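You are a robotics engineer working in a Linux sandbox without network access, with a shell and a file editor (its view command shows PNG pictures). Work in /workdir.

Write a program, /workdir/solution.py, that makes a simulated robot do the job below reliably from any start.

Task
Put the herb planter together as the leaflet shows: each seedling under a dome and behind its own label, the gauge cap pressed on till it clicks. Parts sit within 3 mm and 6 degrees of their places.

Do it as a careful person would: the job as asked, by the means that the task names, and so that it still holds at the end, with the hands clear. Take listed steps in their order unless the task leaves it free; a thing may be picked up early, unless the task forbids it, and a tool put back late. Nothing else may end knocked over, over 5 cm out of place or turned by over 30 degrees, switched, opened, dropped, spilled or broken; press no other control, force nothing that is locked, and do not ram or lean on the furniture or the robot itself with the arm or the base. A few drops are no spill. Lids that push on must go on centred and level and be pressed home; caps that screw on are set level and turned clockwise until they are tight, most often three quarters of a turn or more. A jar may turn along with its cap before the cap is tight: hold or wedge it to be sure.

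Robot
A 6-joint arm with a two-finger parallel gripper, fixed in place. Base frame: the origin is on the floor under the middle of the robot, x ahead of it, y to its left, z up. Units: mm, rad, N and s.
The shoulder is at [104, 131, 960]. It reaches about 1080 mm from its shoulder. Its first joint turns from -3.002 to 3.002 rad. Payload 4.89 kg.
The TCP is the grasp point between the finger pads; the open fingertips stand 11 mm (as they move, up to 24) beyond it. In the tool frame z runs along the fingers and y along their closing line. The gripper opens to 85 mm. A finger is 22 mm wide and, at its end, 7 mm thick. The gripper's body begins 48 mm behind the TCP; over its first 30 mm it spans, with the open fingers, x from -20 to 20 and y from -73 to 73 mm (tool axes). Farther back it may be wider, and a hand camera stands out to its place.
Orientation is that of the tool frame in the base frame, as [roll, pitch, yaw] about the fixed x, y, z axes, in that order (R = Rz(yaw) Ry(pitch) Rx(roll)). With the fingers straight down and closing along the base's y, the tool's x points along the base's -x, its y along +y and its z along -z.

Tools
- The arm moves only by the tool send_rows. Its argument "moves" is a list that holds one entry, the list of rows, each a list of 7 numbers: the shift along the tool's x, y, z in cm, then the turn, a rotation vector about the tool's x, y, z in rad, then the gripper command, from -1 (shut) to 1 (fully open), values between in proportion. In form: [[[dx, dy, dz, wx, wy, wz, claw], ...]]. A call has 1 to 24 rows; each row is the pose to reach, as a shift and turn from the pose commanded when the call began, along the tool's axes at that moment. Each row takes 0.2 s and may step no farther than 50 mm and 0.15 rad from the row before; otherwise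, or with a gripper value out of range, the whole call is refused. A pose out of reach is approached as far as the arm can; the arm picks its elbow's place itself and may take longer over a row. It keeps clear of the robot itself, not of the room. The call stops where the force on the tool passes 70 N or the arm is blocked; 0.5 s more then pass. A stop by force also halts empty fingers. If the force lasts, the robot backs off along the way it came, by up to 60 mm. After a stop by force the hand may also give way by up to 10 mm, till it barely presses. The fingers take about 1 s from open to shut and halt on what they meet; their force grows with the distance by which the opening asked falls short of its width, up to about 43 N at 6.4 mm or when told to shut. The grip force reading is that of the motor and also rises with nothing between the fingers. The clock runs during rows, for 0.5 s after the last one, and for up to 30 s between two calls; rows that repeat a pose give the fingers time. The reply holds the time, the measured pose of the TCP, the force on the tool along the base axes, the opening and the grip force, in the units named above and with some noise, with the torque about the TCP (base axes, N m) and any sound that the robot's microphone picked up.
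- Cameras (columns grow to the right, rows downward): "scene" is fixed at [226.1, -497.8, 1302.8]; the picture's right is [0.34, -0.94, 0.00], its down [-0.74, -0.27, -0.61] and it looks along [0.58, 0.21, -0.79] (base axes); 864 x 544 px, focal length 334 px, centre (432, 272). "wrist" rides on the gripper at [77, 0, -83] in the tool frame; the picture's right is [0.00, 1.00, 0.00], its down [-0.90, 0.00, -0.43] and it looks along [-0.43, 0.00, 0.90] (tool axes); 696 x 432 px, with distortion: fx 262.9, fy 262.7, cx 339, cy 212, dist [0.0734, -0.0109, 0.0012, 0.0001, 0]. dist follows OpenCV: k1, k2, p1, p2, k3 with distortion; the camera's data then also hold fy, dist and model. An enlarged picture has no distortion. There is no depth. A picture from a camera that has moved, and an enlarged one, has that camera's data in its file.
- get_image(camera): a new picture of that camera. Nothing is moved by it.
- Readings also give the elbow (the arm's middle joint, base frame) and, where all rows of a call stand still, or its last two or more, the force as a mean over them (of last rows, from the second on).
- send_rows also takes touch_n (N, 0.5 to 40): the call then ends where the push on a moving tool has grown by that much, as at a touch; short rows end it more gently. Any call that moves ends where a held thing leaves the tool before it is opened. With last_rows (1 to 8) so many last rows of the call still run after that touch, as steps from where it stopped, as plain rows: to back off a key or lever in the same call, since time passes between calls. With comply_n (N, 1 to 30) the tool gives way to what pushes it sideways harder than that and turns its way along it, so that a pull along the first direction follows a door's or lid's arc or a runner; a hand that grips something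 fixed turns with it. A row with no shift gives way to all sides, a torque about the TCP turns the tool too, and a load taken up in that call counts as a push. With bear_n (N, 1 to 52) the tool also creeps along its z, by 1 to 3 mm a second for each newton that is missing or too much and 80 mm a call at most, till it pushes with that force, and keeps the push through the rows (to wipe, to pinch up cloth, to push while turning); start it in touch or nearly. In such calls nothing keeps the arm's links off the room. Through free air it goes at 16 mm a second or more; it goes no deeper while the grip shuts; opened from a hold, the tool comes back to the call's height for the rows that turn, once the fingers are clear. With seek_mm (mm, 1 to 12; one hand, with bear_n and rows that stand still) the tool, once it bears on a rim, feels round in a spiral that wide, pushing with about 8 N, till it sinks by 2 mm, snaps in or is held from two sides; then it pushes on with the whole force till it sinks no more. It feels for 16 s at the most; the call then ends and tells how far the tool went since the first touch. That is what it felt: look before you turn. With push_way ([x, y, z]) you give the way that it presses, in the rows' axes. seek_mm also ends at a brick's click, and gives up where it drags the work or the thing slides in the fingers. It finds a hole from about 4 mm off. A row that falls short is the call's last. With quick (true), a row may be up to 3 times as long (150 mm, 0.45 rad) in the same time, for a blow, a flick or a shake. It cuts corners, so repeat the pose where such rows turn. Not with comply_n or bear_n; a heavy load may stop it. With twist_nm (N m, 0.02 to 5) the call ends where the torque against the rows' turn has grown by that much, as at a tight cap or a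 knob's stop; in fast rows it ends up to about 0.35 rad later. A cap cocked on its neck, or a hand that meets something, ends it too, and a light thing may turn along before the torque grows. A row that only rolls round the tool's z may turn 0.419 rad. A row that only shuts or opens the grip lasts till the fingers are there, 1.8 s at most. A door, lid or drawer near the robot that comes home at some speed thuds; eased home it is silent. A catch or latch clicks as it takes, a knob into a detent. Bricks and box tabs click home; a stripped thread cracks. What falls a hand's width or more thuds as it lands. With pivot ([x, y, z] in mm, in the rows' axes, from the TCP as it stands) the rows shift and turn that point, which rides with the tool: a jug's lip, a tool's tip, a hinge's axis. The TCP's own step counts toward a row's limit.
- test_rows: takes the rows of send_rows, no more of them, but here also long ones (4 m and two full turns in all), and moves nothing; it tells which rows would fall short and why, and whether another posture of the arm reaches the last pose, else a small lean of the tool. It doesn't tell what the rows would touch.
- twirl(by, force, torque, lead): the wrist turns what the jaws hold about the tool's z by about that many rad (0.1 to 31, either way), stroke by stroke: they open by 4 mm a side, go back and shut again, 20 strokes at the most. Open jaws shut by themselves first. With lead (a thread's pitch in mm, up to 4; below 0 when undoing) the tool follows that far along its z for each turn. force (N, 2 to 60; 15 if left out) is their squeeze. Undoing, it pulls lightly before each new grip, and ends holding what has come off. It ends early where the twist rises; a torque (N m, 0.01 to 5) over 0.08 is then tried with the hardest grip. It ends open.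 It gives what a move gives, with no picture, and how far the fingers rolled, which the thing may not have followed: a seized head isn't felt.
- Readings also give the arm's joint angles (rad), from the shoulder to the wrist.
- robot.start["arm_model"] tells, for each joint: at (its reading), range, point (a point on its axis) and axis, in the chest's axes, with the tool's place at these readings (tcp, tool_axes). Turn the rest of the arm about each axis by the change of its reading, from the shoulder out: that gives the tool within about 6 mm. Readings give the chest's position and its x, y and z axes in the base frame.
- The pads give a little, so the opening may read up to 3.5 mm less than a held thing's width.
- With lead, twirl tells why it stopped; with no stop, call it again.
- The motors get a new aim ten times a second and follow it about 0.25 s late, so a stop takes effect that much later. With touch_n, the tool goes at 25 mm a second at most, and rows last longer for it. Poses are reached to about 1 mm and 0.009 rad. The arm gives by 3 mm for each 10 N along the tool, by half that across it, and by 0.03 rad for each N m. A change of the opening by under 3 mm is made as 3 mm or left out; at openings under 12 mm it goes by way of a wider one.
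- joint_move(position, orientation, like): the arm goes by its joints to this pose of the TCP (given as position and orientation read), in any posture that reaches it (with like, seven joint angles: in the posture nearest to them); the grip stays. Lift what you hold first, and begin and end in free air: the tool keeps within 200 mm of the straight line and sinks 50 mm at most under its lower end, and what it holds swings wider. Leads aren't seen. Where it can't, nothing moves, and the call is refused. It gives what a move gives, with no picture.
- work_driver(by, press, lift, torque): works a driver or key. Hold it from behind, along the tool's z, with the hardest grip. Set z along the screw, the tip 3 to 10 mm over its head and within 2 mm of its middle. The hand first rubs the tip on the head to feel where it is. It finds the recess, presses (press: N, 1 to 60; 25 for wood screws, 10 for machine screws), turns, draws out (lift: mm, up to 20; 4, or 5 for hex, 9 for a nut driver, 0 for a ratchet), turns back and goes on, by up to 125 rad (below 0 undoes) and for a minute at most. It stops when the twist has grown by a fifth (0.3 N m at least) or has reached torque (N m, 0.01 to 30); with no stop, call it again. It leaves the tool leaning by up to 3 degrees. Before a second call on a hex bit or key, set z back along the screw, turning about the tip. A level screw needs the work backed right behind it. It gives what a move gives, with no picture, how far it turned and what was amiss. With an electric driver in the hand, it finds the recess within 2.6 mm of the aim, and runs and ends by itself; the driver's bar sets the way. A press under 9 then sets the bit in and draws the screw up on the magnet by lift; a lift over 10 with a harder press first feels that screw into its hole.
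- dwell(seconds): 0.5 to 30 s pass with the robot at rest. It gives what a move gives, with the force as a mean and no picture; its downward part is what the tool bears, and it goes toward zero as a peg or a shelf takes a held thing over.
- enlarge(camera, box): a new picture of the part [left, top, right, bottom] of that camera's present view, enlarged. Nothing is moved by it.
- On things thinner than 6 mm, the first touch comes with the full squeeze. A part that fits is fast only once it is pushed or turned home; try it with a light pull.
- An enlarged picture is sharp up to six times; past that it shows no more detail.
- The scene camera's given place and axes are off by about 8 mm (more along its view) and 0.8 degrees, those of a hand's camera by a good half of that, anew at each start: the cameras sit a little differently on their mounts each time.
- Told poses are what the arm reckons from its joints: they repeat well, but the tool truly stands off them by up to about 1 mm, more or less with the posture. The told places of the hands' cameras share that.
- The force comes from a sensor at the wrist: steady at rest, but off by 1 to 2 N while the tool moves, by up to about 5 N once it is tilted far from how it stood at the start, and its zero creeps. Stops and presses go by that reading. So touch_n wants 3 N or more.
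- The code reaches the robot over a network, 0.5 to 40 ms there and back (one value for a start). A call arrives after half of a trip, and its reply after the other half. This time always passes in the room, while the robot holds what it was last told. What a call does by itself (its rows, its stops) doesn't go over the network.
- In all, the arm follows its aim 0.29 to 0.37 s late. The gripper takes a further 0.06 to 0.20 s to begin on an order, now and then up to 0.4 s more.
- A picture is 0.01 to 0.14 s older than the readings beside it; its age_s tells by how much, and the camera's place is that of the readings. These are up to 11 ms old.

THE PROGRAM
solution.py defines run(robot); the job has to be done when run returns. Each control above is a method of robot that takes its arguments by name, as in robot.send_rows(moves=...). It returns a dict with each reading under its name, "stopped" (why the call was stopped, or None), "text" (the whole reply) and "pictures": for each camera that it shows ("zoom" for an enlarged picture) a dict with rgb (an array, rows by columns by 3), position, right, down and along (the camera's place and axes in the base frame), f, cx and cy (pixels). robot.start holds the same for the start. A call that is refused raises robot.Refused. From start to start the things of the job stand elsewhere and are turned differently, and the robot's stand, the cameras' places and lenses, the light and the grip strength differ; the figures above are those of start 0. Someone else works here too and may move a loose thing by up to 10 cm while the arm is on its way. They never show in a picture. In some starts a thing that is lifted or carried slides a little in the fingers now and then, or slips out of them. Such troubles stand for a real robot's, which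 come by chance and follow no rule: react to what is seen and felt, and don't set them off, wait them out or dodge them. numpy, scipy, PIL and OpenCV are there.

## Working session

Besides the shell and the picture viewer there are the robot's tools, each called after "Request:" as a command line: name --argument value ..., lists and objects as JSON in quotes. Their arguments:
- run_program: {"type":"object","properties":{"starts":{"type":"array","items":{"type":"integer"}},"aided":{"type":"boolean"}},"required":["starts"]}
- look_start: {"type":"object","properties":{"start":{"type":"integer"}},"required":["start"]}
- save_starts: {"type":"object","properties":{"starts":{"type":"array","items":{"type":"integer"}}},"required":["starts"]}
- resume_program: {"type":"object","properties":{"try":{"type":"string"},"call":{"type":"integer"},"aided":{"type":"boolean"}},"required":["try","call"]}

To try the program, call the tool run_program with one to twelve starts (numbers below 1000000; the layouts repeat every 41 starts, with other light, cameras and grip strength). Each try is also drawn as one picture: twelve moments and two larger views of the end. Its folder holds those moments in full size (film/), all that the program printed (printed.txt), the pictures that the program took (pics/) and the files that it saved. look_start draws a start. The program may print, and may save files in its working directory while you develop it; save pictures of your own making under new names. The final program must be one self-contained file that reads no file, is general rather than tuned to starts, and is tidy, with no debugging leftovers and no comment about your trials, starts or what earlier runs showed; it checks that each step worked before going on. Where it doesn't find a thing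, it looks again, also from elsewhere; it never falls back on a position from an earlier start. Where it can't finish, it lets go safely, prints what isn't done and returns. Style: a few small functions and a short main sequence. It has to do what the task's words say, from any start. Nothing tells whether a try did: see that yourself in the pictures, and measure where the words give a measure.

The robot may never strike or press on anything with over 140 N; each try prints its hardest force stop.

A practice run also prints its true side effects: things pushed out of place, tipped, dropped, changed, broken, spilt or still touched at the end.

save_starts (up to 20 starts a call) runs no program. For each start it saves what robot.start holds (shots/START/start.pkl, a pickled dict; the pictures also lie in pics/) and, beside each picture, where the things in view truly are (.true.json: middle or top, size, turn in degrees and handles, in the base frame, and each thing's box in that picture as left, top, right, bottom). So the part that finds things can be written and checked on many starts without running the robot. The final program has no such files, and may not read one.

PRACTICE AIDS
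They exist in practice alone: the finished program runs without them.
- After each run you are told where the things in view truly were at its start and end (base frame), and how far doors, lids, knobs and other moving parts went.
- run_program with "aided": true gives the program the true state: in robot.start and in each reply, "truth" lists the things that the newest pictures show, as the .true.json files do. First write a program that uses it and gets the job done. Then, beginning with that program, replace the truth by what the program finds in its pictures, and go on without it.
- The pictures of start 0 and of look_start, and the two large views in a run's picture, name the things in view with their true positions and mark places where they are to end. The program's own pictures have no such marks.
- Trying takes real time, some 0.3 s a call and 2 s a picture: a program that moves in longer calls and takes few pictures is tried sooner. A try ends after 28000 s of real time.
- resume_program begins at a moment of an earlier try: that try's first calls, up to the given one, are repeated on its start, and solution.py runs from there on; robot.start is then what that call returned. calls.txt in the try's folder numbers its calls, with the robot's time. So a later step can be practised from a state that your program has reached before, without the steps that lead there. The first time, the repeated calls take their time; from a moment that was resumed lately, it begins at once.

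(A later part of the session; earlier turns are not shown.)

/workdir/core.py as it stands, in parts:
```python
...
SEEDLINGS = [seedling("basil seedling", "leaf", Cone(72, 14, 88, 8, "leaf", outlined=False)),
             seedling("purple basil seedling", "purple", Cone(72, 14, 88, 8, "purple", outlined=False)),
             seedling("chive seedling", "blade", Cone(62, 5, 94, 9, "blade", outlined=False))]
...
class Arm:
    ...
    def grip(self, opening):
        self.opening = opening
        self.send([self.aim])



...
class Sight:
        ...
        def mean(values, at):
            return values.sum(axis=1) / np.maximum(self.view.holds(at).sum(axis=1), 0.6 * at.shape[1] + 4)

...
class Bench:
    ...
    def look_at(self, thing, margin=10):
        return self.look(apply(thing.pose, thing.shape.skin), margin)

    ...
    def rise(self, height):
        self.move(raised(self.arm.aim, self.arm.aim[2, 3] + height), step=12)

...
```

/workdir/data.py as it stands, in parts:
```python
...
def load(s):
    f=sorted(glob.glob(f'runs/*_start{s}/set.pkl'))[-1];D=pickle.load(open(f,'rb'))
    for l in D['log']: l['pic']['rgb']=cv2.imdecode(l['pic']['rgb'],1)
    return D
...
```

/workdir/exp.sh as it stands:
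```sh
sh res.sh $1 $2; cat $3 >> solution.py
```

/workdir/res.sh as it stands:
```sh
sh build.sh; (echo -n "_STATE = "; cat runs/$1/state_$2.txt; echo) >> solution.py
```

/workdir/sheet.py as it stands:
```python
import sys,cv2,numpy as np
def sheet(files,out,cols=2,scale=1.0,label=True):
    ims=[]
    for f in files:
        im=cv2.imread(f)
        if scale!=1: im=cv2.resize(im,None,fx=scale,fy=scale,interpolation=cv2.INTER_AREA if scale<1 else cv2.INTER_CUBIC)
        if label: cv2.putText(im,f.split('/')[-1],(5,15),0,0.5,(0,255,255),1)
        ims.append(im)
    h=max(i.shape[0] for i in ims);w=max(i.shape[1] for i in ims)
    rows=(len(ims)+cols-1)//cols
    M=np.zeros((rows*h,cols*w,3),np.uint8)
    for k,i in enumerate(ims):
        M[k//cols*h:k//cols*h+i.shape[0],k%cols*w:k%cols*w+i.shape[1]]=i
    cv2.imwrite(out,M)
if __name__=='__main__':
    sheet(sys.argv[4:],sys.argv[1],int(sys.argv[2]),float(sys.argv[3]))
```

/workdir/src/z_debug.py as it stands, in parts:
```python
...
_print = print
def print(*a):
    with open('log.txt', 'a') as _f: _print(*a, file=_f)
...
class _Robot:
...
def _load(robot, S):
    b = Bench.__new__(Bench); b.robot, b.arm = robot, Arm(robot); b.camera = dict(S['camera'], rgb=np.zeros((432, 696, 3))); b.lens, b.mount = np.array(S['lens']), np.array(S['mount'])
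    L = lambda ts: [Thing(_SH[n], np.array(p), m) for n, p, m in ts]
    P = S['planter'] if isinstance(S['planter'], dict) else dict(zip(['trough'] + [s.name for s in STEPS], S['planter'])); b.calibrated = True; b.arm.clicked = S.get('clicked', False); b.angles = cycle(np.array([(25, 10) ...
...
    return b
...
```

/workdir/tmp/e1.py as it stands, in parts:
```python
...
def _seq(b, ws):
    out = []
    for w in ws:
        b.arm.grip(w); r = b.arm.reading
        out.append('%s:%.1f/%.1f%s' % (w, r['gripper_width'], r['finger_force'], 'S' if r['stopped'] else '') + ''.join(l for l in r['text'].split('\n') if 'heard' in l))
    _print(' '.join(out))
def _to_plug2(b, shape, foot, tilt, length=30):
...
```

```bash
cd /workdir && cat src/g_job.py src/z_debug.py; cat tmp/lib_e.py; cat tmp/e1.py
```

```text
# ---------------------------------------------------------------- the job

@dataclass
class Step:
    """A part, the earlier part that takes it, and its seat in that part's frame.

    The part hovers `hover` over its seat, meets the opening at `entry`, has `play` sideways there,
    and is let go `drop` over its seat. A close fit has a `hook`: the point of the part that goes
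    first, the shift that makes that point clear the rim, and the tilt that keeps the rest up.
    """
    name: str
    shape: Shape
    host: str
    seat: tuple
    hover: float
    entry: float
    play: float
    drop: float = 0
    hook: tuple = None


SIDES = "left", "middle", "right"
STEPS = [Step("deck", DECK, "trough", (0, 0, 58), 25, 11, 2, hook=((143, 53, 0), (-2.5, -2.5, 0), (-4.5, 3, 0))),
         *(Step(f"{side} pot", POT, "deck", (x, HOLE_Y, -41), 66, 46, 4, drop=2) for side, x in zip(SIDES, POT_XS)),
         *(Step(herb.name, herb, f"{side} pot", (0, 0, 4), 60, 46, 3, drop=11) for side, herb in zip(SIDES, SEEDLINGS)),
         Step("gauge tube", TUBE, "deck", (GAUGE_X, HOLE_Y, -52), 66, 57, 0.9),
         Step("gauge float", FLOAT, "gauge tube", (0, 0, 5), 92, 83, 2),
         Step("gauge cap", CAP, "gauge tube", (0, 0, 81), 38, 7, 1.2, hook=((10.3, 0, 0), (2.2, 0, 0), (0, 10, 0))),
         *(Step(f"{side} dome", DOME, f"{side} pot", (0, 0, 50), 62, 8, 1.5) for side in SIDES),
         *(Step(tag.name, tag, "deck", (x, SLOT_Y, 6), 24, 14, 1.2) for x, tag in zip(POT_XS, LABELS))]


def seat_of(bench, step):
    return bench.planter[step.host].pose @ frame(step.seat)


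def is_seated(part, seat):
    off = inv(seat) @ part.pose
    turn = np.arccos(min(1, off[2, 2])) if part.shape.round else norm(turn_of(off))
    return norm(apply(off, part.shape.middle) - part.shape.middle) < 3.5 and turn < 6 * DEG


def pick(bench, part, seat):
    """Takes the part up with a grasp that also suits its seat."""
    arm, grip = bench.arm, part.shape.grip
    grasp = best_grasp(part, seat, bench.things)
    arm.opening = grip.wide
    tips = apply(part.pose @ grasp, fingertip(grip.width) * Z)[2]
    above = apply(part.pose, part.shape.skin)[:, 2].max() + 18 - tips
    bench.travel(raised(part.pose @ grasp, (part.pose @ grasp)[2, 3] + max(above, TABLE + 135 - tips)))
    bench.track(part, bench.look_at(part, 40), shift=4)
    bench.move(shifted(part.pose @ grasp, above * Z), step=20)
    bench.track(part, bench.look_at(part))
    bench.move(shifted(part.pose @ grasp, (above - 4) * Z))
    bench.move(part.pose @ grasp, step=4, touch_n=4)
    for opening in grip.closing:
        arm.grip(opening)
    bench.loose.remove(part)
    if not grip.holds(arm.reading):
        arm.grip(grip.wide)
        raise Trouble(f"the fingers missed the {part.shape.name}")
    bench.held, bench.grasp, bench.origin = part, grasp, part.pose
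    bench.rise(48)


def measure_hold(bench, view):
    """Finds how the held part truly sits between the fingers."""
    part, tool = bench.held, bench.arm.pose
    lever = part.middle - apply(tool, (fingertip(bench.arm.width) - 6) * Z)
    shifts = [tool[:3, 0], 0.3 * tool[:3, 1], 2 * Z]
    turns = [0.008 * tool[:3, 0], 0.03 * tool[:3, 1], 0.008 * tool[:3, 2]]
    spread = np.array([[*shift, 0, 0, 0] for shift in shifts] + [[*np.cross(turn, lever), *turn] for turn in turns])
    refit(part, [view], [], spread, rounds=5, caution=0.04)
    bench.grasp = inv(part.pose) @ tool


def line_up(bench, step):
    """Brings the held part over its seat, measures both afresh, and returns the part's pose in the seat."""
    part, host = bench.held, bench.planter[step.host]
    cost, seating = best_seating(part.shape, bench.grasp, shifted(seat_of(bench, step), step.drop * Z), bench.things)
    if cost == np.inf:
        raise Trouble(f"the {part.shape.name} cannot be seated as it is held")
    turn = spin(heading((inv(host.pose) @ seating)[:3, 0]))
    if part.shape is DECK:  # held level, it would hide the trough
        bench.travel(seat_of(bench, step) @ frame((0, 75, 150), 30 * DEG * X) @ bench.grasp)
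        bench.track(host, bench.look_at(host), shift=1.5)
    bench.travel(shifted(seat_of(bench, step), step.hover * Z) @ turn @ bench.grasp)
    opening = apply(seat_of(bench, step), ring(step.entry, 25)[:, 0])
    view = bench.look(np.vstack([apply(bench.arm.pose @ inv(bench.grasp), part.shape.skin), opening]), 8)
    measure_hold(bench, view)
    if part.shape is not DECK:
        bench.track(host, view if host.shape.round else bench.look_at(host), shift=1.5)
    return seat_of(bench, step) @ turn


def lower(bench, seat, height):
    """Lowers the held part to that height over the seat, or until it touches; returns the height reached."""
    bench.reaches(shifted(seat, height * Z) @ bench.grasp, step=2, touch_n=4)
    return (bench.arm.pose @ inv(bench.grasp))[2, 3] - seat[2, 3]


def tip_in(bench, step, rim):
    """Tilts the held part, dips its low edge past the rim, draws it against the rim and rights it."""
    edge, aside, tilt = np.array(step.hook)
    towards = spin(heading(bench.grasp[:3, 0]))
    marks = np.array([(0, 0, 0), (1, 0.3, 1), (1, -0.3, 1), (-0.9, -0.57, 1), (-0.7, -0.65, 0)])
    way = [mark for a, b in zip(marks, marks[1:]) for mark in np.linspace(a, b, 6)[1:]]
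    moves = [frame(edge + shift * aside + up * step.entry * Z, turn * tilt * DEG) @ frame(-edge) for shift, up, turn in way]
    bench.arm.send([rim @ towards @ move @ inv(towards) @ bench.grasp for move in moves], touch_n=12)


def insert(bench, step):
    """Puts the held part into its seat, trying around the opening wherever it lands on the rim."""
    for spread in 1, 1.4, 2:
        seat = line_up(bench, step)
        bench.move(shifted(seat, (step.hover - 2) * Z) @ bench.grasp)
        for k in range(7):
            aim = shifted(seat, bool(k) * spread * step.play * spin(k + spread)[:3, 0])
            if k:
                bench.move(shifted(aim, (step.entry + 4) * Z) @ bench.grasp, step=5)
            height = lower(bench, aim, step.drop or -2.5)
            if step.hook and abs(height - step.entry) < 4:
                tip_in(bench, step, shifted(aim, height * Z))
                height = lower(bench, aim, -2.5)
            if height < step.drop + 3.5:
                return seat
            bench.move(shifted(aim, max(step.entry + 4, height + 2) * Z) @ bench.grasp, step=5)
    raise Trouble(f"the {step.name} does not go in")


def let_go(bench, pose):
    """Opens the fingers, leaving the held part at that pose, and lifts them clear of it."""
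    part, grip = bench.held, bench.held.shape.grip
    bench.arm.grip(grip.width + grip.slack)
    part.pose, bench.held = pose, None
    bench.loose.append(part)
    bench.rise(grip.length + 50)


def place(bench, step):
    """Takes the step's part to its seat and makes sure that it stays there."""
    seat = seat_of(bench, step)
    parts = [thing for thing in bench.loose if thing.shape is step.shape]
    if not parts:
        raise Trouble(f"the {step.name} was not found")
    part = min(parts, key=lambda thing: norm(thing.middle - seat[:3, 3]))
    if not is_seated(part, seat):
        pick(bench, part, shifted(seat, step.drop * Z))
        let_go(bench, insert(bench, step))
        bench.track(part, bench.look_at(part), shift=1.5)
    bench.loose.remove(part)
    bench.planter[step.name] = part


def press_cap(bench):
    """Presses the cap down with the shut fingers until it clicks."""
    arm, cap = bench.arm, bench.planter["gauge cap"]
    others = [thing for thing in bench.things if thing.shape not in (CAP, FLOAT)]
    poses = [cap.pose @ frame(54 * Z) @ spin(turn * DEG) @ leaning(tilt * DEG) @ frame(-fingertip(0) * Z)
             for tilt in (0, -10, -20) for turn in range(0, 360, 15)]
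    tool = min(poses, key=lambda pose: awkwardness(pose, hull(hand(0)), others) + 1e4 * (1 + pose[2, 2]))
    arm.grip(0)
    for force in 50, 60:
        bench.travel(shifted(tool, 20 * Z))
        arm.move(shifted(tool, -8 * Z), step=2, touch_n=4)
        while not arm.clicked and arm.reading["ft_force"][2] < force and arm.aim[2, 3] > tool[2, 3] - 40:
            if not arm.send([shifted(arm.aim, -1.5 * Z)] * 2):
                break
        bench.rise(90)
        if arm.clicked:
            return


def inspect(bench):
    """Checks from several sides that the domes and labels, which sit loosely, are all still in their seats."""
    views = bench.look_around(bench.planter["deck"].middle + 25 * Z, 100, 290)
    for step in STEPS:
        part = bench.planter[step.name]
        if step.shape in (DECK, POT):
            refit(part, views, bench.things, on_level(part, 1.5), caution=0.04)
        elif step.shape in (DOME, *LABELS):
            refit(part, views, bench.things, np.diag([2, 2, 2, 0.03, 0.03, 0.03]), caution=0.04)
            if part.match < 0.2 or not is_seated(part, seat_of(bench, step)):
                bench.loose.append(bench.planter.pop(step.name))
    if bench.loose:
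        raise Trouble(f"the {bench.loose[0].shape.name} is out of its seat")


def withdraw(bench):
    """Sets down whatever is held, if possible where it came from, and lifts the hand clear."""
    with suppress(Trouble):
        if bench.held:
            bench.rise(30)
            bench.travel(shifted(bench.origin, 48 * Z) @ bench.grasp)
    with suppress(Trouble):
        if bench.held:
            lower(bench, bench.arm.aim @ inv(bench.grasp), TABLE - 5 - bench.arm.aim[2, 3])
            let_go(bench, bench.arm.pose @ inv(bench.grasp))
    with suppress(Trouble):
        bench.rise(max(0, TABLE + 230 - bench.arm.aim[2, 3]))


def steps_left(bench):
    return [step for step in STEPS if step.name not in bench.planter]


def assemble(bench):
    """Does whatever steps of the leaflet are not done yet."""
    for step in STEPS:
        if step.name not in bench.planter:
            if step.shape is CAP:
                bench.arm.clicked = False
            place(bench, step)
        if step.shape is CAP and not bench.arm.clicked:
            press_cap(bench)
    inspect(bench)


def run(robot):
    bench = Bench(robot)
    for _ in range(10):
        try:
            if not bench.calibrated:
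                calibrate(bench)
            survey(bench, [step.shape for step in steps_left(bench)])
            assemble(bench)
            break
        except Trouble as trouble:
            print(f"Stopped short, as {trouble}.")
            withdraw(bench)
    undone = [step.name for step in steps_left(bench)] + ["the cap's click"] * (not bench.arm.clicked)
    print(f"Not done: {', '.join(undone)}." if undone else "The planter is put together.")


# ---- practice only
import time, pickle, traceback
np.set_printoptions(precision=1, suppress=True, linewidth=200)
_print = print
def print(*a):
    with open('log.txt', 'a') as _f: _print(*a, file=_f)
    if str(a[0]).startswith(('Stopped', 'Traceback', 'Not done', 'The ')): _print('[%d]' % _C[0], *a)
_N = [0]; _T = []
def _true(t):
    c = [o for o in _T if 'centre' in o and t.shape.name.split()[-1] == o['name'].split()[-1]]
    if not c: return ''
    o = min(c, key=lambda o: norm(np.array(o['centre']) - t.middle))
    return 'ERR %s %.1f tilt %s' % ((t.middle - o['centre'])[:2], t.pose[2, 3] - o['foot_top_z'][0], o['tilt'])
def _draw(view, things, others, name):
    im = np.clip(view.image, 0, 255).astype(np.uint8).copy()
    for t in things:
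        for u, v in view.pixels(apply(t.pose, Sight(t, view, others).edges[:, 0])):
            if abs(u) < 5000 and abs(v) < 5000: cv2.circle(im, (int(round(u)), int(round(v))), 1, (255, 0, 255), -1)
    _N[0] += 1; cv2.imwrite('d%03d_%s.jpg' % (_N[0], name.replace(' ', '_')), im[..., ::-1])
def _wrap(owner, name, after):
    old = getattr(owner, name) if not isinstance(owner, dict) else owner[name]
    def new(*a, **k):
        pre = after(None, None, *a, **k); t0 = time.time()
        try: r = old(*a, **k)
        except Trouble as e:
            after('err', (pre, e, time.time() - t0), *a, **k); raise
        after('ok', (pre, r, time.time() - t0), *a, **k); return r
    if isinstance(owner, dict): owner[name] = new
    else: setattr(owner, name, new)
def _track(st, x, bench, thing, view, **k):
    if st is None: return thing.pose
    print('   track', thing.shape.name, thing.pose[:3, 3], '%.2f' % (heading(thing.pose[:3, 0]) / DEG) * (not thing.shape.round), 'moved', (thing.pose - x[0])[:3, 3], 'm%.2f' % thing.match, '#%d' % (_N[0] + 1), '' if st == 'ok' else 'FAIL', _true(thing))
    _draw(view, [thing], bench.things, thing.shape.name)
_wrap(Bench, 'track', _track)
def _hold(st, x, bench, view):
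    if st is None: return bench.held.pose
    d = bench.held.pose @ inv(x[0]); R = bench.arm.pose[:3, :3]
    print('   hold foot(tool)', (bench.held.pose - x[0])[:3, 3] @ R, 'turn', turn_of(d) @ R / DEG, 'm%.2f' % bench.held.match, 'w', bench.arm.width, '#%d' % (_N[0] + 1), '' if st == 'ok' else 'FAIL', _true(bench.held))
    _draw(view, [bench.held], [], 'held')
_wrap(globals(), 'measure_hold', _hold)
def _survey(st, x, bench, *a):
    if st is None: return
    print('survey %.0fs' % x[2], 'mount', bench.mount[:3, 3], turn_of(bench.mount) * 1000)
    for t in bench.loose + [bench.planter['trough']]: print('  >', t.shape.name, t.middle, round(heading(t.pose[:3, 0]) / DEG, 1), 'lying' * bool(t.pose[2, 2] < .8), '%.2f' % t.match)
_wrap(globals(), 'survey', _survey)
def _place(st, x, bench, step):
    if st is None:
        print('PLACE', step.name, 'call', _C[0], 't', bench.arm.reading['time_s']); _save(bench); _H[0] = step.name
_wrap(globals(), 'place', _place)
def _pick(st, x, bench, part, seat):
    if st == 'ok': print('   tilt %.0f roll %.2f w %.1f f %.1f' % (np.arcsin(bench.grasp[2, 0]) / DEG, posture(bench.arm.pose).roll, bench.arm.width, bench.arm.reading['finger_force']))
_wrap(globals(), 'pick', _pick)
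def _press(st, x, bench):
    if st: print('PRESS', st, bench.arm.clicked, 'call', _C[0])
_wrap(globals(), 'press_cap', _press)
def _inspect(st, x, bench):
    if st is None: _save(bench); print('INSPECT call', _C[0]); return
    for s in STEPS[10:]:
        p = bench.planter.get(s.name)
        if p is not None:
            off = inv(seat_of(bench, s)) @ p.pose; print('   ', s.name, apply(off, p.shape.middle) - p.shape.middle, turn_of(off) / DEG, '%.2f' % p.match)
    for p in bench.loose: print('    OUT', p.shape.name, p.pose[:3, 3], turn_of(p.pose) / DEG, '%.2f' % p.match)
_wrap(globals(), 'inspect', _inspect)
def _insert(st, x, bench, step):
    if st is None: print('  INSERT call', _C[0]); return
    if st == 'ok': print('   in at', (bench.arm.pose @ inv(bench.grasp) - x[1])[:3, 3], 'seat', x[1][:3, 3], bench.arm.reading['ft_force'])
    else: print('   TROUBLE', x[1])
_wrap(globals(), 'insert', _insert)
_C = [0]; _H = ['']; _SEEN = set()
class _Robot:
    def __init__(s, r): s.r = r; s.start = r.start; s.Refused = r.Refused
    def __getattr__(s, n):
        def f(**k):
            _C[0] += 1; r = getattr(s.r, n)(**k)
            if r['stopped']: print('      [%d] stop:' % _C[0], str(r['stopped']).replace('the force on the tool changed by as much', 'touch').replace('stopped in ', '')[:40], np.array(r['position']), r['ft_force'], r['gripper_width'])
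            if r.get('truth'):
                _T[:] = r['truth']
                for o in _T:
                    if o.get('tilt', 0) > 8 and n == 'enlarge' and o['name'] != _H[0] and 'leaflet' not in o['name']:
                        key = (o['name'], tuple(np.round(np.array(o['centre']) / 8)))
                        if key not in _SEEN: _SEEN.add(key); print('      TILTED', o['name'], o['centre'], o['tilt'], o['yaw'], o['foot_top_z'])
            for l in r['text'].split('\n'):
                if 'sound' in l or 'heard' in l: print('      [%d]' % _C[0], l)
            return r
        return f
_SH = {v.name: v for v in [TROUGH, DECK, LEAFLET, POT, TUBE, FLOAT, CAP, DOME] + SEEDLINGS + LABELS}
def _save(bench):
    L = lambda ts: [(t.shape.name, t.pose.tolist(), float(t.match)) for t in ts]
    open('state_%d.txt' % _C[0], 'w').write(repr(dict(call=_C[0], mount=bench.mount.tolist(), lens=bench.lens.tolist(), clicked=bench.arm.clicked, planter=dict(zip(bench.planter, L(bench.planter.values()))), fixtures=L(bench.fixtures), loose=L(bench.loose), aim=bench.arm.aim.tolist(), opening=float(bench.arm.opening),
        camera={k: np.array(bench.camera[k]).tolist() for k in ('dist', 'f', 'cx', 'cy')})))
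def _load(robot, S):
    b = Bench.__new__(Bench); b.robot, b.arm = robot, Arm(robot); b.camera = dict(S['camera'], rgb=np.zeros((432, 696, 3))); b.lens, b.mount = np.array(S['lens']), np.array(S['mount'])
    L = lambda ts: [Thing(_SH[n], np.array(p), m) for n, p, m in ts]
    P = S['planter'] if isinstance(S['planter'], dict) else dict(zip(['trough'] + [s.name for s in STEPS], S['planter'])); b.calibrated = True; b.arm.clicked = S.get('clicked', False); b.angles = cycle(np.array([(25, 10), (-25, 28), (0, 20)]) * DEG)
    b.planter, b.fixtures, b.loose = dict(zip(P, L(P.values()))), L(S['fixtures']), L(S['loose']); b.held = b.grasp = None; b.arm.aim, b.arm.opening = np.array(S['aim']), S['opening']; _C[0] = S['call']
    return b
_STATE = None
_run = run
def run(robot):
    global Bench, survey
    try:
        if _STATE is not None:
            b = _load(_Robot(robot), _STATE); Bench = lambda r: b; real = survey
            def survey(*a): globals()['survey'] = real
        _run(_Robot(robot))
    except Exception: print(traceback.format_exc()[:10] + traceback.format_exc()[-500:])
def _to_plug(b, shape, foot=None):
    part = [t for t in b.loose if t.shape is shape][0]
    step = [s for s in STEPS if s.shape is shape][0]
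    if foot: shape.grip.foot = (0, 0, foot)
    g = best_grasp(part, shifted(seat_of(b, step), step.drop * Z), b.things)
    b.arm.opening = 50
    b.travel(shifted(part.pose @ g, 70 * Z))
    b.track(part, b.look_at(part))
    b.move(part.pose @ g, step=10)
    return part, g
def _seq(b, ws):
    out = []
    for w in ws:
        b.arm.grip(w); r = b.arm.reading
        out.append('%s:%.1f/%.1f%s' % (w, r['gripper_width'], r['finger_force'], 'S' if r['stopped'] else '') + ''.join(l for l in r['text'].split('\n') if 'heard' in l))
    _print(' '.join(out))
def _to_plug2(b, shape, foot, tilt, length=30):
    part = [t for t in b.loose if t.shape is shape][0]
    shape.grip.foot = (0, 0, foot); shape.grip.length = length
    others = [t for t in b.things if t is not part]
    g = min(grasps(shape, tilt * DEG), key=lambda g: awkwardness(part.pose @ g, hull(hand(43)), others)); _print("cost", awkwardness(part.pose @ g, hull(hand(43)), others))
    b.arm.grip(43)
    b.travel(shifted(part.pose @ g, 80 * Z))
    b.track(part, b.look_at(part))
    b.move(part.pose @ g, step=10)
    return part, g
def _seqs(b, ws, n):
    out = []
    for k in range(n):
        for w in ws:
            b.arm.grip(w); r = b.arm.reading
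            if w < 37: out.append('%.1f/%.1f%s' % (r['gripper_width'], r['finger_force'], 'S' if r['stopped'] else ''))
        out.append('|')
    _print(ws, ' '.join(out))
def _to_plug(b, shape, foot=None):
    part = [t for t in b.loose if t.shape is shape][0]
    step = [s for s in STEPS if s.shape is shape][0]
    if foot: shape.grip.foot = (0, 0, foot)
    g = best_grasp(part, shifted(seat_of(b, step), step.drop * Z), b.things)
    b.arm.opening = 50
    b.travel(shifted(part.pose @ g, 70 * Z))
    b.track(part, b.look_at(part))
    b.move(part.pose @ g, step=10)
    return part, g
def _seq(b, ws):
    out = []
    for w in ws:
        b.arm.grip(w); r = b.arm.reading
        out.append('%s:%.1f/%.1f%s' % (w, r['gripper_width'], r['finger_force'], 'S' if r['stopped'] else '') + ''.join(l for l in r['text'].split('\n') if 'heard' in l))
    _print(' '.join(out))
def _to_plug2(b, shape, foot, tilt, length=30):
    part = [t for t in b.loose if t.shape is shape][0]
    shape.grip.foot = (0, 0, foot); shape.grip.length = length
    others = [t for t in b.things if t is not part]
    g = min(grasps(shape, tilt * DEG), key=lambda g: awkwardness(part.pose @ g, hull(hand(43)), others)); _print("cost", awkwardness(part.pose @ g, hull(hand(43)), others))
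    b.arm.grip(43)
    b.travel(shifted(part.pose @ g, 80 * Z))
    b.track(part, b.look_at(part))
    b.move(part.pose @ g, step=10)
    return part, g
def _seqs(b, ws, n):
    out = []
    for k in range(n):
        for w in ws:
            b.arm.grip(w); r = b.arm.reading
            if w < 37: out.append('%.1f/%.1f%s' % (r['gripper_width'], r['finger_force'], 'S' if r['stopped'] else ''))
        out.append('|')
    _print(ws, ' '.join(out))
def run(robot):
    b = _load(_Robot(robot), _STATE)
    for shape, foot, tilt, ws in zip(SEEDLINGS, (45, 32, 45), (0, 40, 0), [(38, 34.9, 31.8, 43), (34.7, 31.6, 28.5, 43), (36.6, 33.5, 30.4, 43)]):
        part, g = _to_plug2(b, shape, foot, tilt)
        _seqs(b, ws, 12)
        b.rise(80)
```

```bash
cd /workdir && ls runs | tail -12 && python3 - <<'E'
import json,glob
f=sorted(glob.glob('shots/0/pics/*.true.json')+glob.glob('shots/0/*.true.json'))
print(f)
d=json.load(open(f[0]))
for o in (d if isinstance(d,list) else d.get('things',d)):
    if 'seedling' in str(o): print(o)
E
grep -n "seedling" runs/030_start0/log.txt | head -20; sed -n '/PLACE basil seedling/,+25p' runs/030_start0/log.txt | head -60
```

```text
030_start0
030_start2
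030_start4
030_start6
031_start0
032_start0
033_start0
034_start0
035_start0
036_start0
037_start0
038_start0
['shots/0/pics/000_scene.true.json', 'shots/0/pics/000_wrist.true.json']
{'name': 'basil seedling', 'centre': [802.0, -15.0, 791.0], 'size': [36.0, 34.0, 92.0], 'yaw': -134.0, 'tilt': 0, 'foot_top_z': [745.0, 837.0], 'box': [320, 159, 336, 187]}
{'name': 'seedling dome', 'centre': [401.0, -404.0, 777.0], 'size': [47.0, 47.0, 75.0], 'yaw': -148.0, 'tilt': 0, 'foot_top_z': [740.0, 815.0], 'box': [401, 355, 432, 397]}
{'name': 'purple basil seedling', 'centre': [752.0, -67.0, 791.0], 'size': [36.0, 34.0, 92.0], 'yaw': -134.0, 'tilt': 0, 'foot_top_z': [745.0, 837.0], 'box': [328, 174, 346, 203]}
{'name': 'seedling dome', 'centre': [329.0, -460.0, 777.0], 'size': [47.0, 47.0, 75.0], 'yaw': -133.0, 'tilt': 0, 'foot_top_z': [740.0, 815.0], 'box': [418, 411, 452, 455]}
{'name': 'chive seedling', 'centre': [852.0, 37.0, 794.0], 'size': [33.0, 33.0, 98.0], 'yaw': -134.0, 'tilt': 0, 'foot_top_z': [745.0, 843.0], 'box': [313, 141, 328, 172]}
{'name': 'seedling dome', 'centre': [240.0, -441.0, 777.0], 'size': [47.0, 47.0, 75.0], 'yaw': -131.0, 'tilt': 0, 'foot_top_z': [740.0, 815.0], 'box': [380, 474, 419, 520]}
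12:  > chive seedling [852.   37.5 792. ] 0.0  0.54
16:  > basil seedling [802.1 -14.7 789. ] 0.0  0.51
17:  > purple basil seedling [752.3 -66.7 789. ] 0.0  0.47
58:PLACE basil seedling call 115 t 201.8
59:   track basil seedling [801.6 -14.9 745. ]  moved [-0.6 -0.1  0. ] m0.46 #21  ERR [-0.5  0.1] 0.0 tilt 0
60:   track basil seedling [801.8 -14.9 745. ]  moved [0.1 0.  0. ] m0.41 #22  ERR [-0.3  0.2] 0.0 tilt 0
72:   TROUBLE the basil seedling cannot be seated as it is held
73:Stopped short, as the basil seedling cannot be seated as it is held.
82:  > chive seedling [851.8  37.7 792. ] 0.0  0.52
86:  > purple basil seedling [752.1 -66.3 789. ] 0.0  0.45
88:PLACE basil seedling call 233 t 404.7
89:Stopped short, as the basil seedling was not found.
97:  > chive seedling [851.9  37.6 792. ] 0.0  0.52
101:  > purple basil seedling [752.2 -66.5 789. ] 0.0  0.45
103:PLACE basil seedling call 308 t 577.3
104:Stopped short, as the basil seedling was not found.
112:  > chive seedling [852.   37.6 792. ] 0.0  0.52
116:  > purple basil seedling [752.2 -66.6 789. ] 0.0  0.45
118:PLACE basil seedling call 383 t 750.5
119:Stopped short, as the basil seedling was not found.
PLACE basil seedling call 115 t 201.8
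   track basil seedling [801.6 -14.9 745. ]  moved [-0.6 -0.1  0. ] m0.46 #21  ERR [-0.5  0.1] 0.0 tilt 0
   track basil seedling [801.8 -14.9 745. ]  moved [0.1 0.  0. ] m0.41 #22  ERR [-0.3  0.2] 0.0 tilt 0
   tilt -5 roll -0.02 w 26.7 f 4.1
  INSERT call 127
   hold foot(tool) [-5.8  0.2 -3.7] turn [-0.2 -3.   0.2] m0.13 w 26.7 #23  ERR [ 3.  -1.4] 5.0 tilt 0
   track pot [ 680.3 -222.3  757. ]  moved [-0.2  0.3  0. ] m0.87 #24  ERR [0.4 0.7] 0.0 tilt 0
      [133] stop: row 7: touch as was asked; the commanded [ 677.1 -220.1  875.9] [0.1, 0.1, 0.1] 26.7
      [136] stop: row 3: touch as was asked; the commanded [ 675.3 -216.8  875.5] [-0.3, 0.0, 0.3] 26.7
      [139] stop: row 4: touch as was asked; the commanded [ 674.  -219.7  875.2] [0.1, 0.3, 0.2] 26.7
      [142] stop: row 4: touch as was asked; the commanded [ 675.7 -223.   874.6] [-0.3, -0.3, 0.1] 26.7
      [145] stop: row 4: touch as was asked; the commanded [ 677.9 -222.7  873.8] [-0.6, -0.4, -0.2] 26.7
      [148] stop: row 4: touch as was asked; the commanded [ 679.8 -221.7  873.2] [-0.2, -0.1, 0.1] 26.7
      [151] stop: row 4: touch as was asked; the commanded [ 679.6 -217.7  873.2] [0.3, 0.1, 0.3] 26.7
   TROUBLE the basil seedling cannot be seated as it is held
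Stopped short, as the basil seedling cannot be seated as it is held.
      [157] stop: row 15: touch as was asked; the commande [798.5 -14.1 834.3] [0.1, -0.1, 0.2] 26.7
survey 154s mount [-0.3 -1.7 -1.9] [-9.7 -3.4  0.7]
  > gauge tube [ 450.3 -566.8  794. ] 0.0  0.74
  > gauge cap [ 345.  -346.8  766.6] 0.0  0.69
  > basil label [ 323.1 -583.1  774. ] -146.4  0.60
  > gauge float [ 383.3 -610.7  802.6] 0.0  0.63
  > purple basil label [ 449.2 -500.6  774. ] -146.9  0.58
  > chive label [ 386.2 -541.5  774. ] -146.5  0.55
  > chive seedling [851.8  37.7 792. ] 0.0  0.52
  > dome [ 330.2 -459.9  777. ] 0.0  0.54
PLACE basil seedling call 233 t 404.7
Stopped short, as the basil seedling was not found.
survey 146s mount [-0.3 -1.7 -1.9] [-9.7 -3.4  0.7]
  > gauge tube [ 450.2 -566.7  794. ] 0.0  0.74
  > gauge cap [ 344.9 -347.   766.6] 0.0  0.70
  > basil label [ 323.2 -582.9  774. ] -146.1  0.60
  > gauge float [ 383.4 -610.6  802.6] 0.0  0.62
  > purple basil label [ 449.1 -500.6  774. ] -146.5  0.58
  > chive label [ 386.4 -541.6  774. ] -146.7  0.56
  > chive seedling [851.9  37.6 792. ] 0.0  0.52
  > dome [ 330.2 -459.8  777. ] 0.0  0.53
  > dome [ 241.4 -441.4  777. ] 0.0  0.54
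  > dome [ 401.5 -403.8  777. ] 0.0  0.52
  > purple basil seedling [752.2 -66.5 789. ] 0.0  0.45
  > trough [ 598.  -285.9  774.6] -134.9  0.75
PLACE basil seedling call 308 t 577.3
Stopped short, as the basil seedling was not found.
survey 151s mount [-0.3 -1.7 -1.9] [-9.7 -3.4  0.7]
  > gauge tube [ 450.2 -566.7  794. ] 0.0  0.77
  > gauge cap [ 344.8 -346.8  766.6] 0.0  0.68
  > basil label [ 323.2 -583.   774. ] -146.3  0.61
  > gauge float [ 383.2 -610.7  802.6] 0.0  0.63
  > purple basil label [ 448.9 -500.7  774. ] -146.6  0.59
  > chive label [ 386.  -541.5  774. ] -146.5  0.57
  > chive seedling [852.   37.6 792. ] 0.0  0.52
  > dome [ 330.1 -459.9  777. ] 0.0  0.54
PLACE basil seedling call 383 t 750.5
Stopped short, as the basil seedling was not found.
survey 172s mount [-0.3 -1.7 -1.9] [-9.7 -3.4  0.7]
  > gauge tube [ 450.3 -567.   794. ] 0.0  0.76
  > gauge cap [ 345.  -346.9  766.6] 0.0  0.68
  > basil label [ 323.3 -582.9  774. ] -145.9  0.60
  > gauge float [ 383.5 -610.4  802.6] 0.0  0.61
  > purple basil label [ 449.3 -500.6  774. ] -146.6  0.58
```

```bash
cd /workdir && cp tmp/lib_e.py tmp/e1.py && cat >> tmp/e1.py <<'E'
def _tr(b, part, tag):
    v = b.look_at(part, 25)
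    cv2.imwrite('x_%s.jpg' % tag, np.clip(v.image, 0, 255).astype(np.uint8)[..., ::-1])
    _print(tag, [o for o in _T if o['name'] == part.shape.name])
def run(robot):
    b = _load(_Robot(robot), _STATE)
    part, g = _to_plug2(b, SEEDLINGS[0], 45, 0)
    _tr(b, part, 'a')
    _seq(b, (38, 34.9, 31.8)); _tr(b, part, 'b')
    _seq(b, (28.7, 25.6, 22.5, 19.4, 16.3, 13.2, 10.1)); _tr(b, part, 'c')
    _print(b.arm.reading['text'])
    _seq(b, (0,)); _tr(b, part, 'd')
    _seq(b, (45,)); _tr(b, part, 'e')
    _seq(b, (38, 34.9, 31.8, 28.7, 45)); _tr(b, part, 'f')
    b.rise(80)
E
sh exp.sh 030_start0 115 tmp/e1.py
```

```text
(no output)
```

Request:
resume_program --try "030_start0" --call 115 --aided true

```text
start 0: the program ran to its end; ended at 233 s after 28 calls; force stops 0; side effects: planter herb1 broken; picture: runs/039_start0/film.png
truly, at the start (base frame, mm): planter deck middle [453.0, -204.0, 750.0], turned -134.0 degrees; planter pot middle [706.0, 83.0, 769.0], turned 31.0 degrees; basil seedling middle [802.0, -15.0, 791.0], turned -134.0 degrees; basil label middle [322.0, -583.0, 774.0], turned -147.0 degrees; seedling dome middle [401.0, -404.0, 777.0], turned -148.0 degrees; planter pot middle [605.0, -47.0, 769.0], turned -144.0 degrees; purple basil seedling middle [752.0, -67.0, 791.0], turned -134.0 degrees; purple basil label middle [448.0, -501.0, 774.0], turned -147.0 degrees; seedling dome middle [329.0, -460.0, 777.0], turned -133.0 degrees; planter pot middle [718.0, -345.0, 769.0], turned 99.0 degrees; chive seedling middle [852.0, 37.0, 794.0], turned -134.0 degrees; chive label middle [385.0, -542.0, 774.0], turned -147.0 degrees; seedling dome middle [240.0, -441.0, 777.0], turned -131.0 degrees; gauge tube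 middle [449.0, -567.0, 794.0], turned -147.0 degrees; gauge float middle [382.0, -611.0, 803.0], turned -147.0 degrees; gauge cap middle [344.0, -347.0, 767.0], turned -137.0 degrees
truly, at the end (base frame, mm): planter deck middle [598.0, -286.0, 808.0], turned -135.0 degrees; planter pot middle [579.0, -324.0, 786.0], turned -45.0 degrees; basil seedling middle [802.0, -15.0, 791.0], turned -134.0 degrees; basil label middle [322.0, -583.0, 774.0], turned -147.0 degrees; seedling dome middle [401.0, -404.0, 777.0], turned -148.0 degrees; planter pot middle [630.0, -274.0, 786.0], turned 161.0 degrees; purple basil seedling middle [752.0, -67.0, 791.0], turned -134.0 degrees; purple basil label middle [448.0, -501.0, 774.0], turned -147.0 degrees; seedling dome middle [329.0, -460.0, 777.0], turned -133.0 degrees; planter pot middle [680.0, -223.0, 786.0], turned 134.0 degrees; chive seedling middle [852.0, 37.0, 794.0], turned -134.0 degrees; chive label middle [385.0, -542.0, 774.0], turned -147.0 degrees; seedling dome middle [240.0, -441.0, 777.0], turned -131.0 degrees; gauge tube middle [449.0, -567.0, 794.0], turned -147.0 degrees; gauge float middle [382.0, -611.0, 803.0], turned -147.0 degrees; gauge cap middle [344.0, -347.0, 767.0], turned -137.0 degrees
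cost 0.002055918104010249
a [{'name': 'basil seedling', 'centre': [802.0, -15.0, 791.0], 'size': [36.0, 34.0, 92.0], 'yaw': -134.0, 'tilt': 0, 'foot_top_z': [745.0, 837.0]}]
38:38.1/0.2 34.9:35.1/0.4 31.8:31.2/2.9
b [{'name': 'basil seedling', 'centre': [802.0, -15.0, 791.0], 'size': [36.0, 34.0, 92.0], 'yaw': -134.0, 'tilt': 0, 'foot_top_z': [745.0, 837.0]}]
28.7:31.2/8.1S 25.6:25.5/7.2 22.5:25.2/9.7 19.4:22.5/13.2 16.3:20.1/15.6 13.2:17.1/18.1 10.1:13.5/15.3
c [{'name': 'basil seedling', 'centre': [802.0, -15.0, 791.0], 'size': [36.0, 34.0, 92.0], 'yaw': -134.0, 'tilt': 0, 'foot_top_z': [745.0, 837.0]}]
time_s: 221.4
position: [802.1, -15.2, 814.1]
orientation: [-3.14, -0.002, 2.964]
ft_force: [-0.4, 0.2, 3.5]
mean force: [-0.57, 0.12, 3.22]
torque: [0.01, 0.05, -0.01]
gripper_width: 13.5
finger_force: 15.3
joint angles: [-0.201, 0.777, 0.0, 1.353, 2.128, 1.573, -0.024]
elbow: [352.8, -53.0, 1263.0]
joints allow a turn about the tool's z of: [2.967, -2.967]
chest position: [0.1, 0.0, 960.1]
chest axes: [[1.0, 0.0, 0.0001], [0.0, 1.0, 0.0], [-0.0001, 0.0, 1.0]]
0:12.3/42.5
d [{'name': 'basil seedling', 'centre': [802.0, -15.0, 791.0], 'size': [36.0, 34.0, 92.0], 'yaw': -134.0, 'tilt': 0, 'foot_top_z': [745.0, 837.0]}]
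45:44.7/0.0
e [{'name': 'basil seedling', 'centre': [802.0, -15.0, 791.0], 'size': [36.0, 34.0, 92.0], 'yaw': -134.0, 'tilt': 0, 'foot_top_z': [745.0, 837.0]}]
38:37.5/0.0 34.9:34.8/0.1 31.8:31.5/0.1 28.7:28.8/0.1 45:44.7/0.2
f [{'name': 'basil seedling', 'centre': [802.0, -15.0, 791.0], 'size': [36.0, 34.0, 92.0], 'yaw': -134.0, 'tilt': 0, 'foot_top_z': [745.0, 837.0]}]
```

```bash
cd /workdir && ls runs/039_start0 && python3 sheet.py tmp/s.jpg 3 0.6 runs/039_start0/x_*.jpg
```

```text
calls.txt
d001_basil_seedling.jpg
film
film.png
log.txt
pics
printed.txt
solution.py
x_a.jpg
x_b.jpg
x_c.jpg
x_d.jpg
x_e.jpg
x_f.jpg
```

View /workdir/tmp/s.jpg

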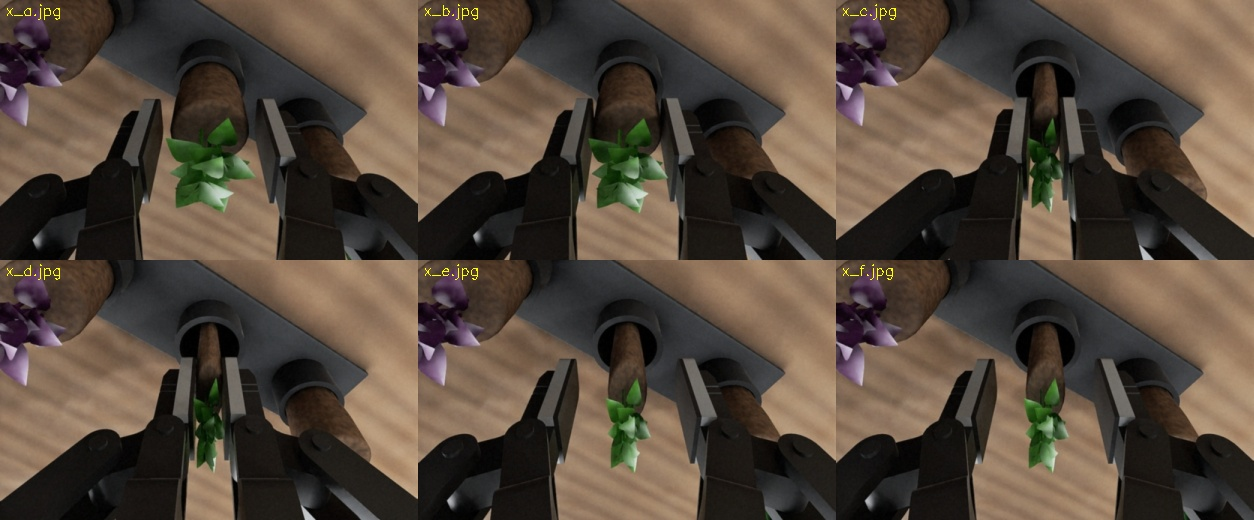

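```bash
cd /workdir && cat >> tmp/lib_e.py <<'E'
def _stat(b, ws, n):
    rows = []
    for k in range(n):
        row = []
        for w in ws:
            b.arm.grip(w); r = b.arm.reading
            row.append((r['gripper_width'], r['finger_force'], bool(r['stopped'])))
        rows.append(row)
    a = np.array(rows, float)
    _print(ws, 'w', a[:, :, 0].mean(0), 'f', a[:, :, 1].mean(0), 'fmax', a[:, :, 1].max(0), 'S', a[:, :, 2].sum(0))
    _print('   last f:', ' '.join('%.1f' % v for v in a[:, -1, 1]))
E
cp tmp/lib_e.py tmp/e1.py && cat >> tmp/e1.py <<'E'
def run(robot):
    b = _load(_Robot(robot), _STATE)
    for shape, ws in zip(SEEDLINGS, [(41.1, 38, 34.9, 31.8), (39.2, 36.1, 33), (36.6, 33.5, 30.4)]):
        part, g = _to_plug2(b, shape, 45, 0)
        _stat(b, ws, 40)
        b.arm.grip(45)
        b.rise(80)
E
sh exp.sh 030_start0 115 tmp/e1.py
```

```text
(no output)
```

Request:
resume_program --try "030_start0" --call 115

```text
start 0: the program ran to its end; ended at 737 s after 418 calls; force stops 0; side effects: none; picture: runs/040_start0/film.png
truly, at the start (base frame, mm): planter deck middle [453.0, -204.0, 750.0], turned -134.0 degrees; planter pot middle [706.0, 83.0, 769.0], turned 31.0 degrees; basil seedling middle [802.0, -15.0, 791.0], turned -134.0 degrees; basil label middle [322.0, -583.0, 774.0], turned -147.0 degrees; seedling dome middle [401.0, -404.0, 777.0], turned -148.0 degrees; planter pot middle [605.0, -47.0, 769.0], turned -144.0 degrees; purple basil seedling middle [752.0, -67.0, 791.0], turned -134.0 degrees; purple basil label middle [448.0, -501.0, 774.0], turned -147.0 degrees; seedling dome middle [329.0, -460.0, 777.0], turned -133.0 degrees; planter pot middle [718.0, -345.0, 769.0], turned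 99.0 degrees; chive seedling middle [852.0, 37.0, 794.0], turned -134.0 degrees; chive label middle [385.0, -542.0, 774.0], turned -147.0 degrees; seedling dome middle [240.0, -441.0, 777.0], turned -131.0 degrees; gauge tube middle [449.0, -567.0, 794.0], turned -147.0 degrees; gauge float middle [382.0, -611.0, 803.0], turned -147.0 degrees; gauge cap middle [344.0, -347.0, 767.0], turned -137.0 degrees
truly, at the end (base frame, mm): planter deck middle [598.0, -286.0, 808.0], turned -135.0 degrees; planter pot middle [579.0, -324.0, 786.0], turned -45.0 degrees; basil seedling middle [802.0, -16.0, 791.0], turned -134.0 degrees; basil label middle [322.0, -583.0, 774.0], turned -147.0 degrees; seedling dome middle [401.0, -404.0, 777.0], turned -148.0 degrees; planter pot middle [630.0, -274.0, 786.0], turned 161.0 degrees; purple basil seedling middle [752.0, -67.0, 791.0], turned -134.0 degrees; purple basil label middle [448.0, -501.0, 774.0], turned -147.0 degrees; seedling dome middle [329.0, -460.0, 777.0], turned -133.0 degrees; planter pot middle [680.0, -223.0, 786.0], turned 134.0 degrees; chive seedling middle [852.0, 38.0, 794.0], turned -133.0 degrees; chive label middle [385.0, -542.0, 774.0], turned -147.0 degrees; seedling dome middle [240.0, -441.0, 777.0], turned -131.0 degrees; gauge tube middle [449.0, -567.0, 794.0], turned -147.0 degrees; gauge float middle [382.0, -611.0, 803.0], turned -147.0 degrees; gauge cap middle [344.0, -347.0, 767.0], turned -137.0 degrees
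cost 0.002055918104010249
(41.1, 38, 34.9, 31.8) w [41.3 38.  35.  31.9] f [0.1 0.1 0.1 1.7] fmax [ 0.2  0.1  0.9 20.2] S [0. 0. 0. 6.]
   last f: 2.3 2.2 0.6 1.1 3.3 1.6 1.4 1.1 0.4 0.8 2.3 2.2 2.2 1.1 1.9 0.6 1.6 1.5 1.0 1.4 1.3 0.5 1.0 1.1 0.7 1.1 0.0 0.5 0.4 0.8 20.2 0.7 0.8 0.0 0.3 0.7 1.2 1.7 1.1 1.5
cost 0.039448859953371246
(39.2, 36.1, 33) w [39.2 36.1 32.9] f [0.1 0.1 1. ] fmax [0.2 0.2 2. ] S [0. 0. 3.]
   last f: 1.3 1.6 1.8 1.1 1.7 1.4 0.0 1.5 1.0 0.3 0.9 1.8 0.8 1.8 0.8 0.8 0.7 1.4 0.8 0.8 0.5 1.4 0.3 0.7 1.2 0.5 0.5 2.0 1.3 0.6 0.8 1.5 0.7 0.5 0.8 1.5 0.4 0.6 0.6 1.6
cost 0.008287153837231375
(36.6, 33.5, 30.4) w [36.8 33.6 30.3] f [0.1 0.1 0.7] fmax [0.2 0.2 1.8] S [0. 0. 4.]
   last f: 0.7 0.3 1.4 0.0 0.1 0.1 1.7 1.5 1.3 1.8 1.3 1.5 1.3 1.7 1.8 1.4 0.0 0.5 0.8 0.1 0.3 0.5 0.6 0.6 0.8 0.0 0.9 0.3 0.6 0.5 0.0 0.7 0.4 0.7 0.2 0.4 0.0 0.6 0.6 0.4
```

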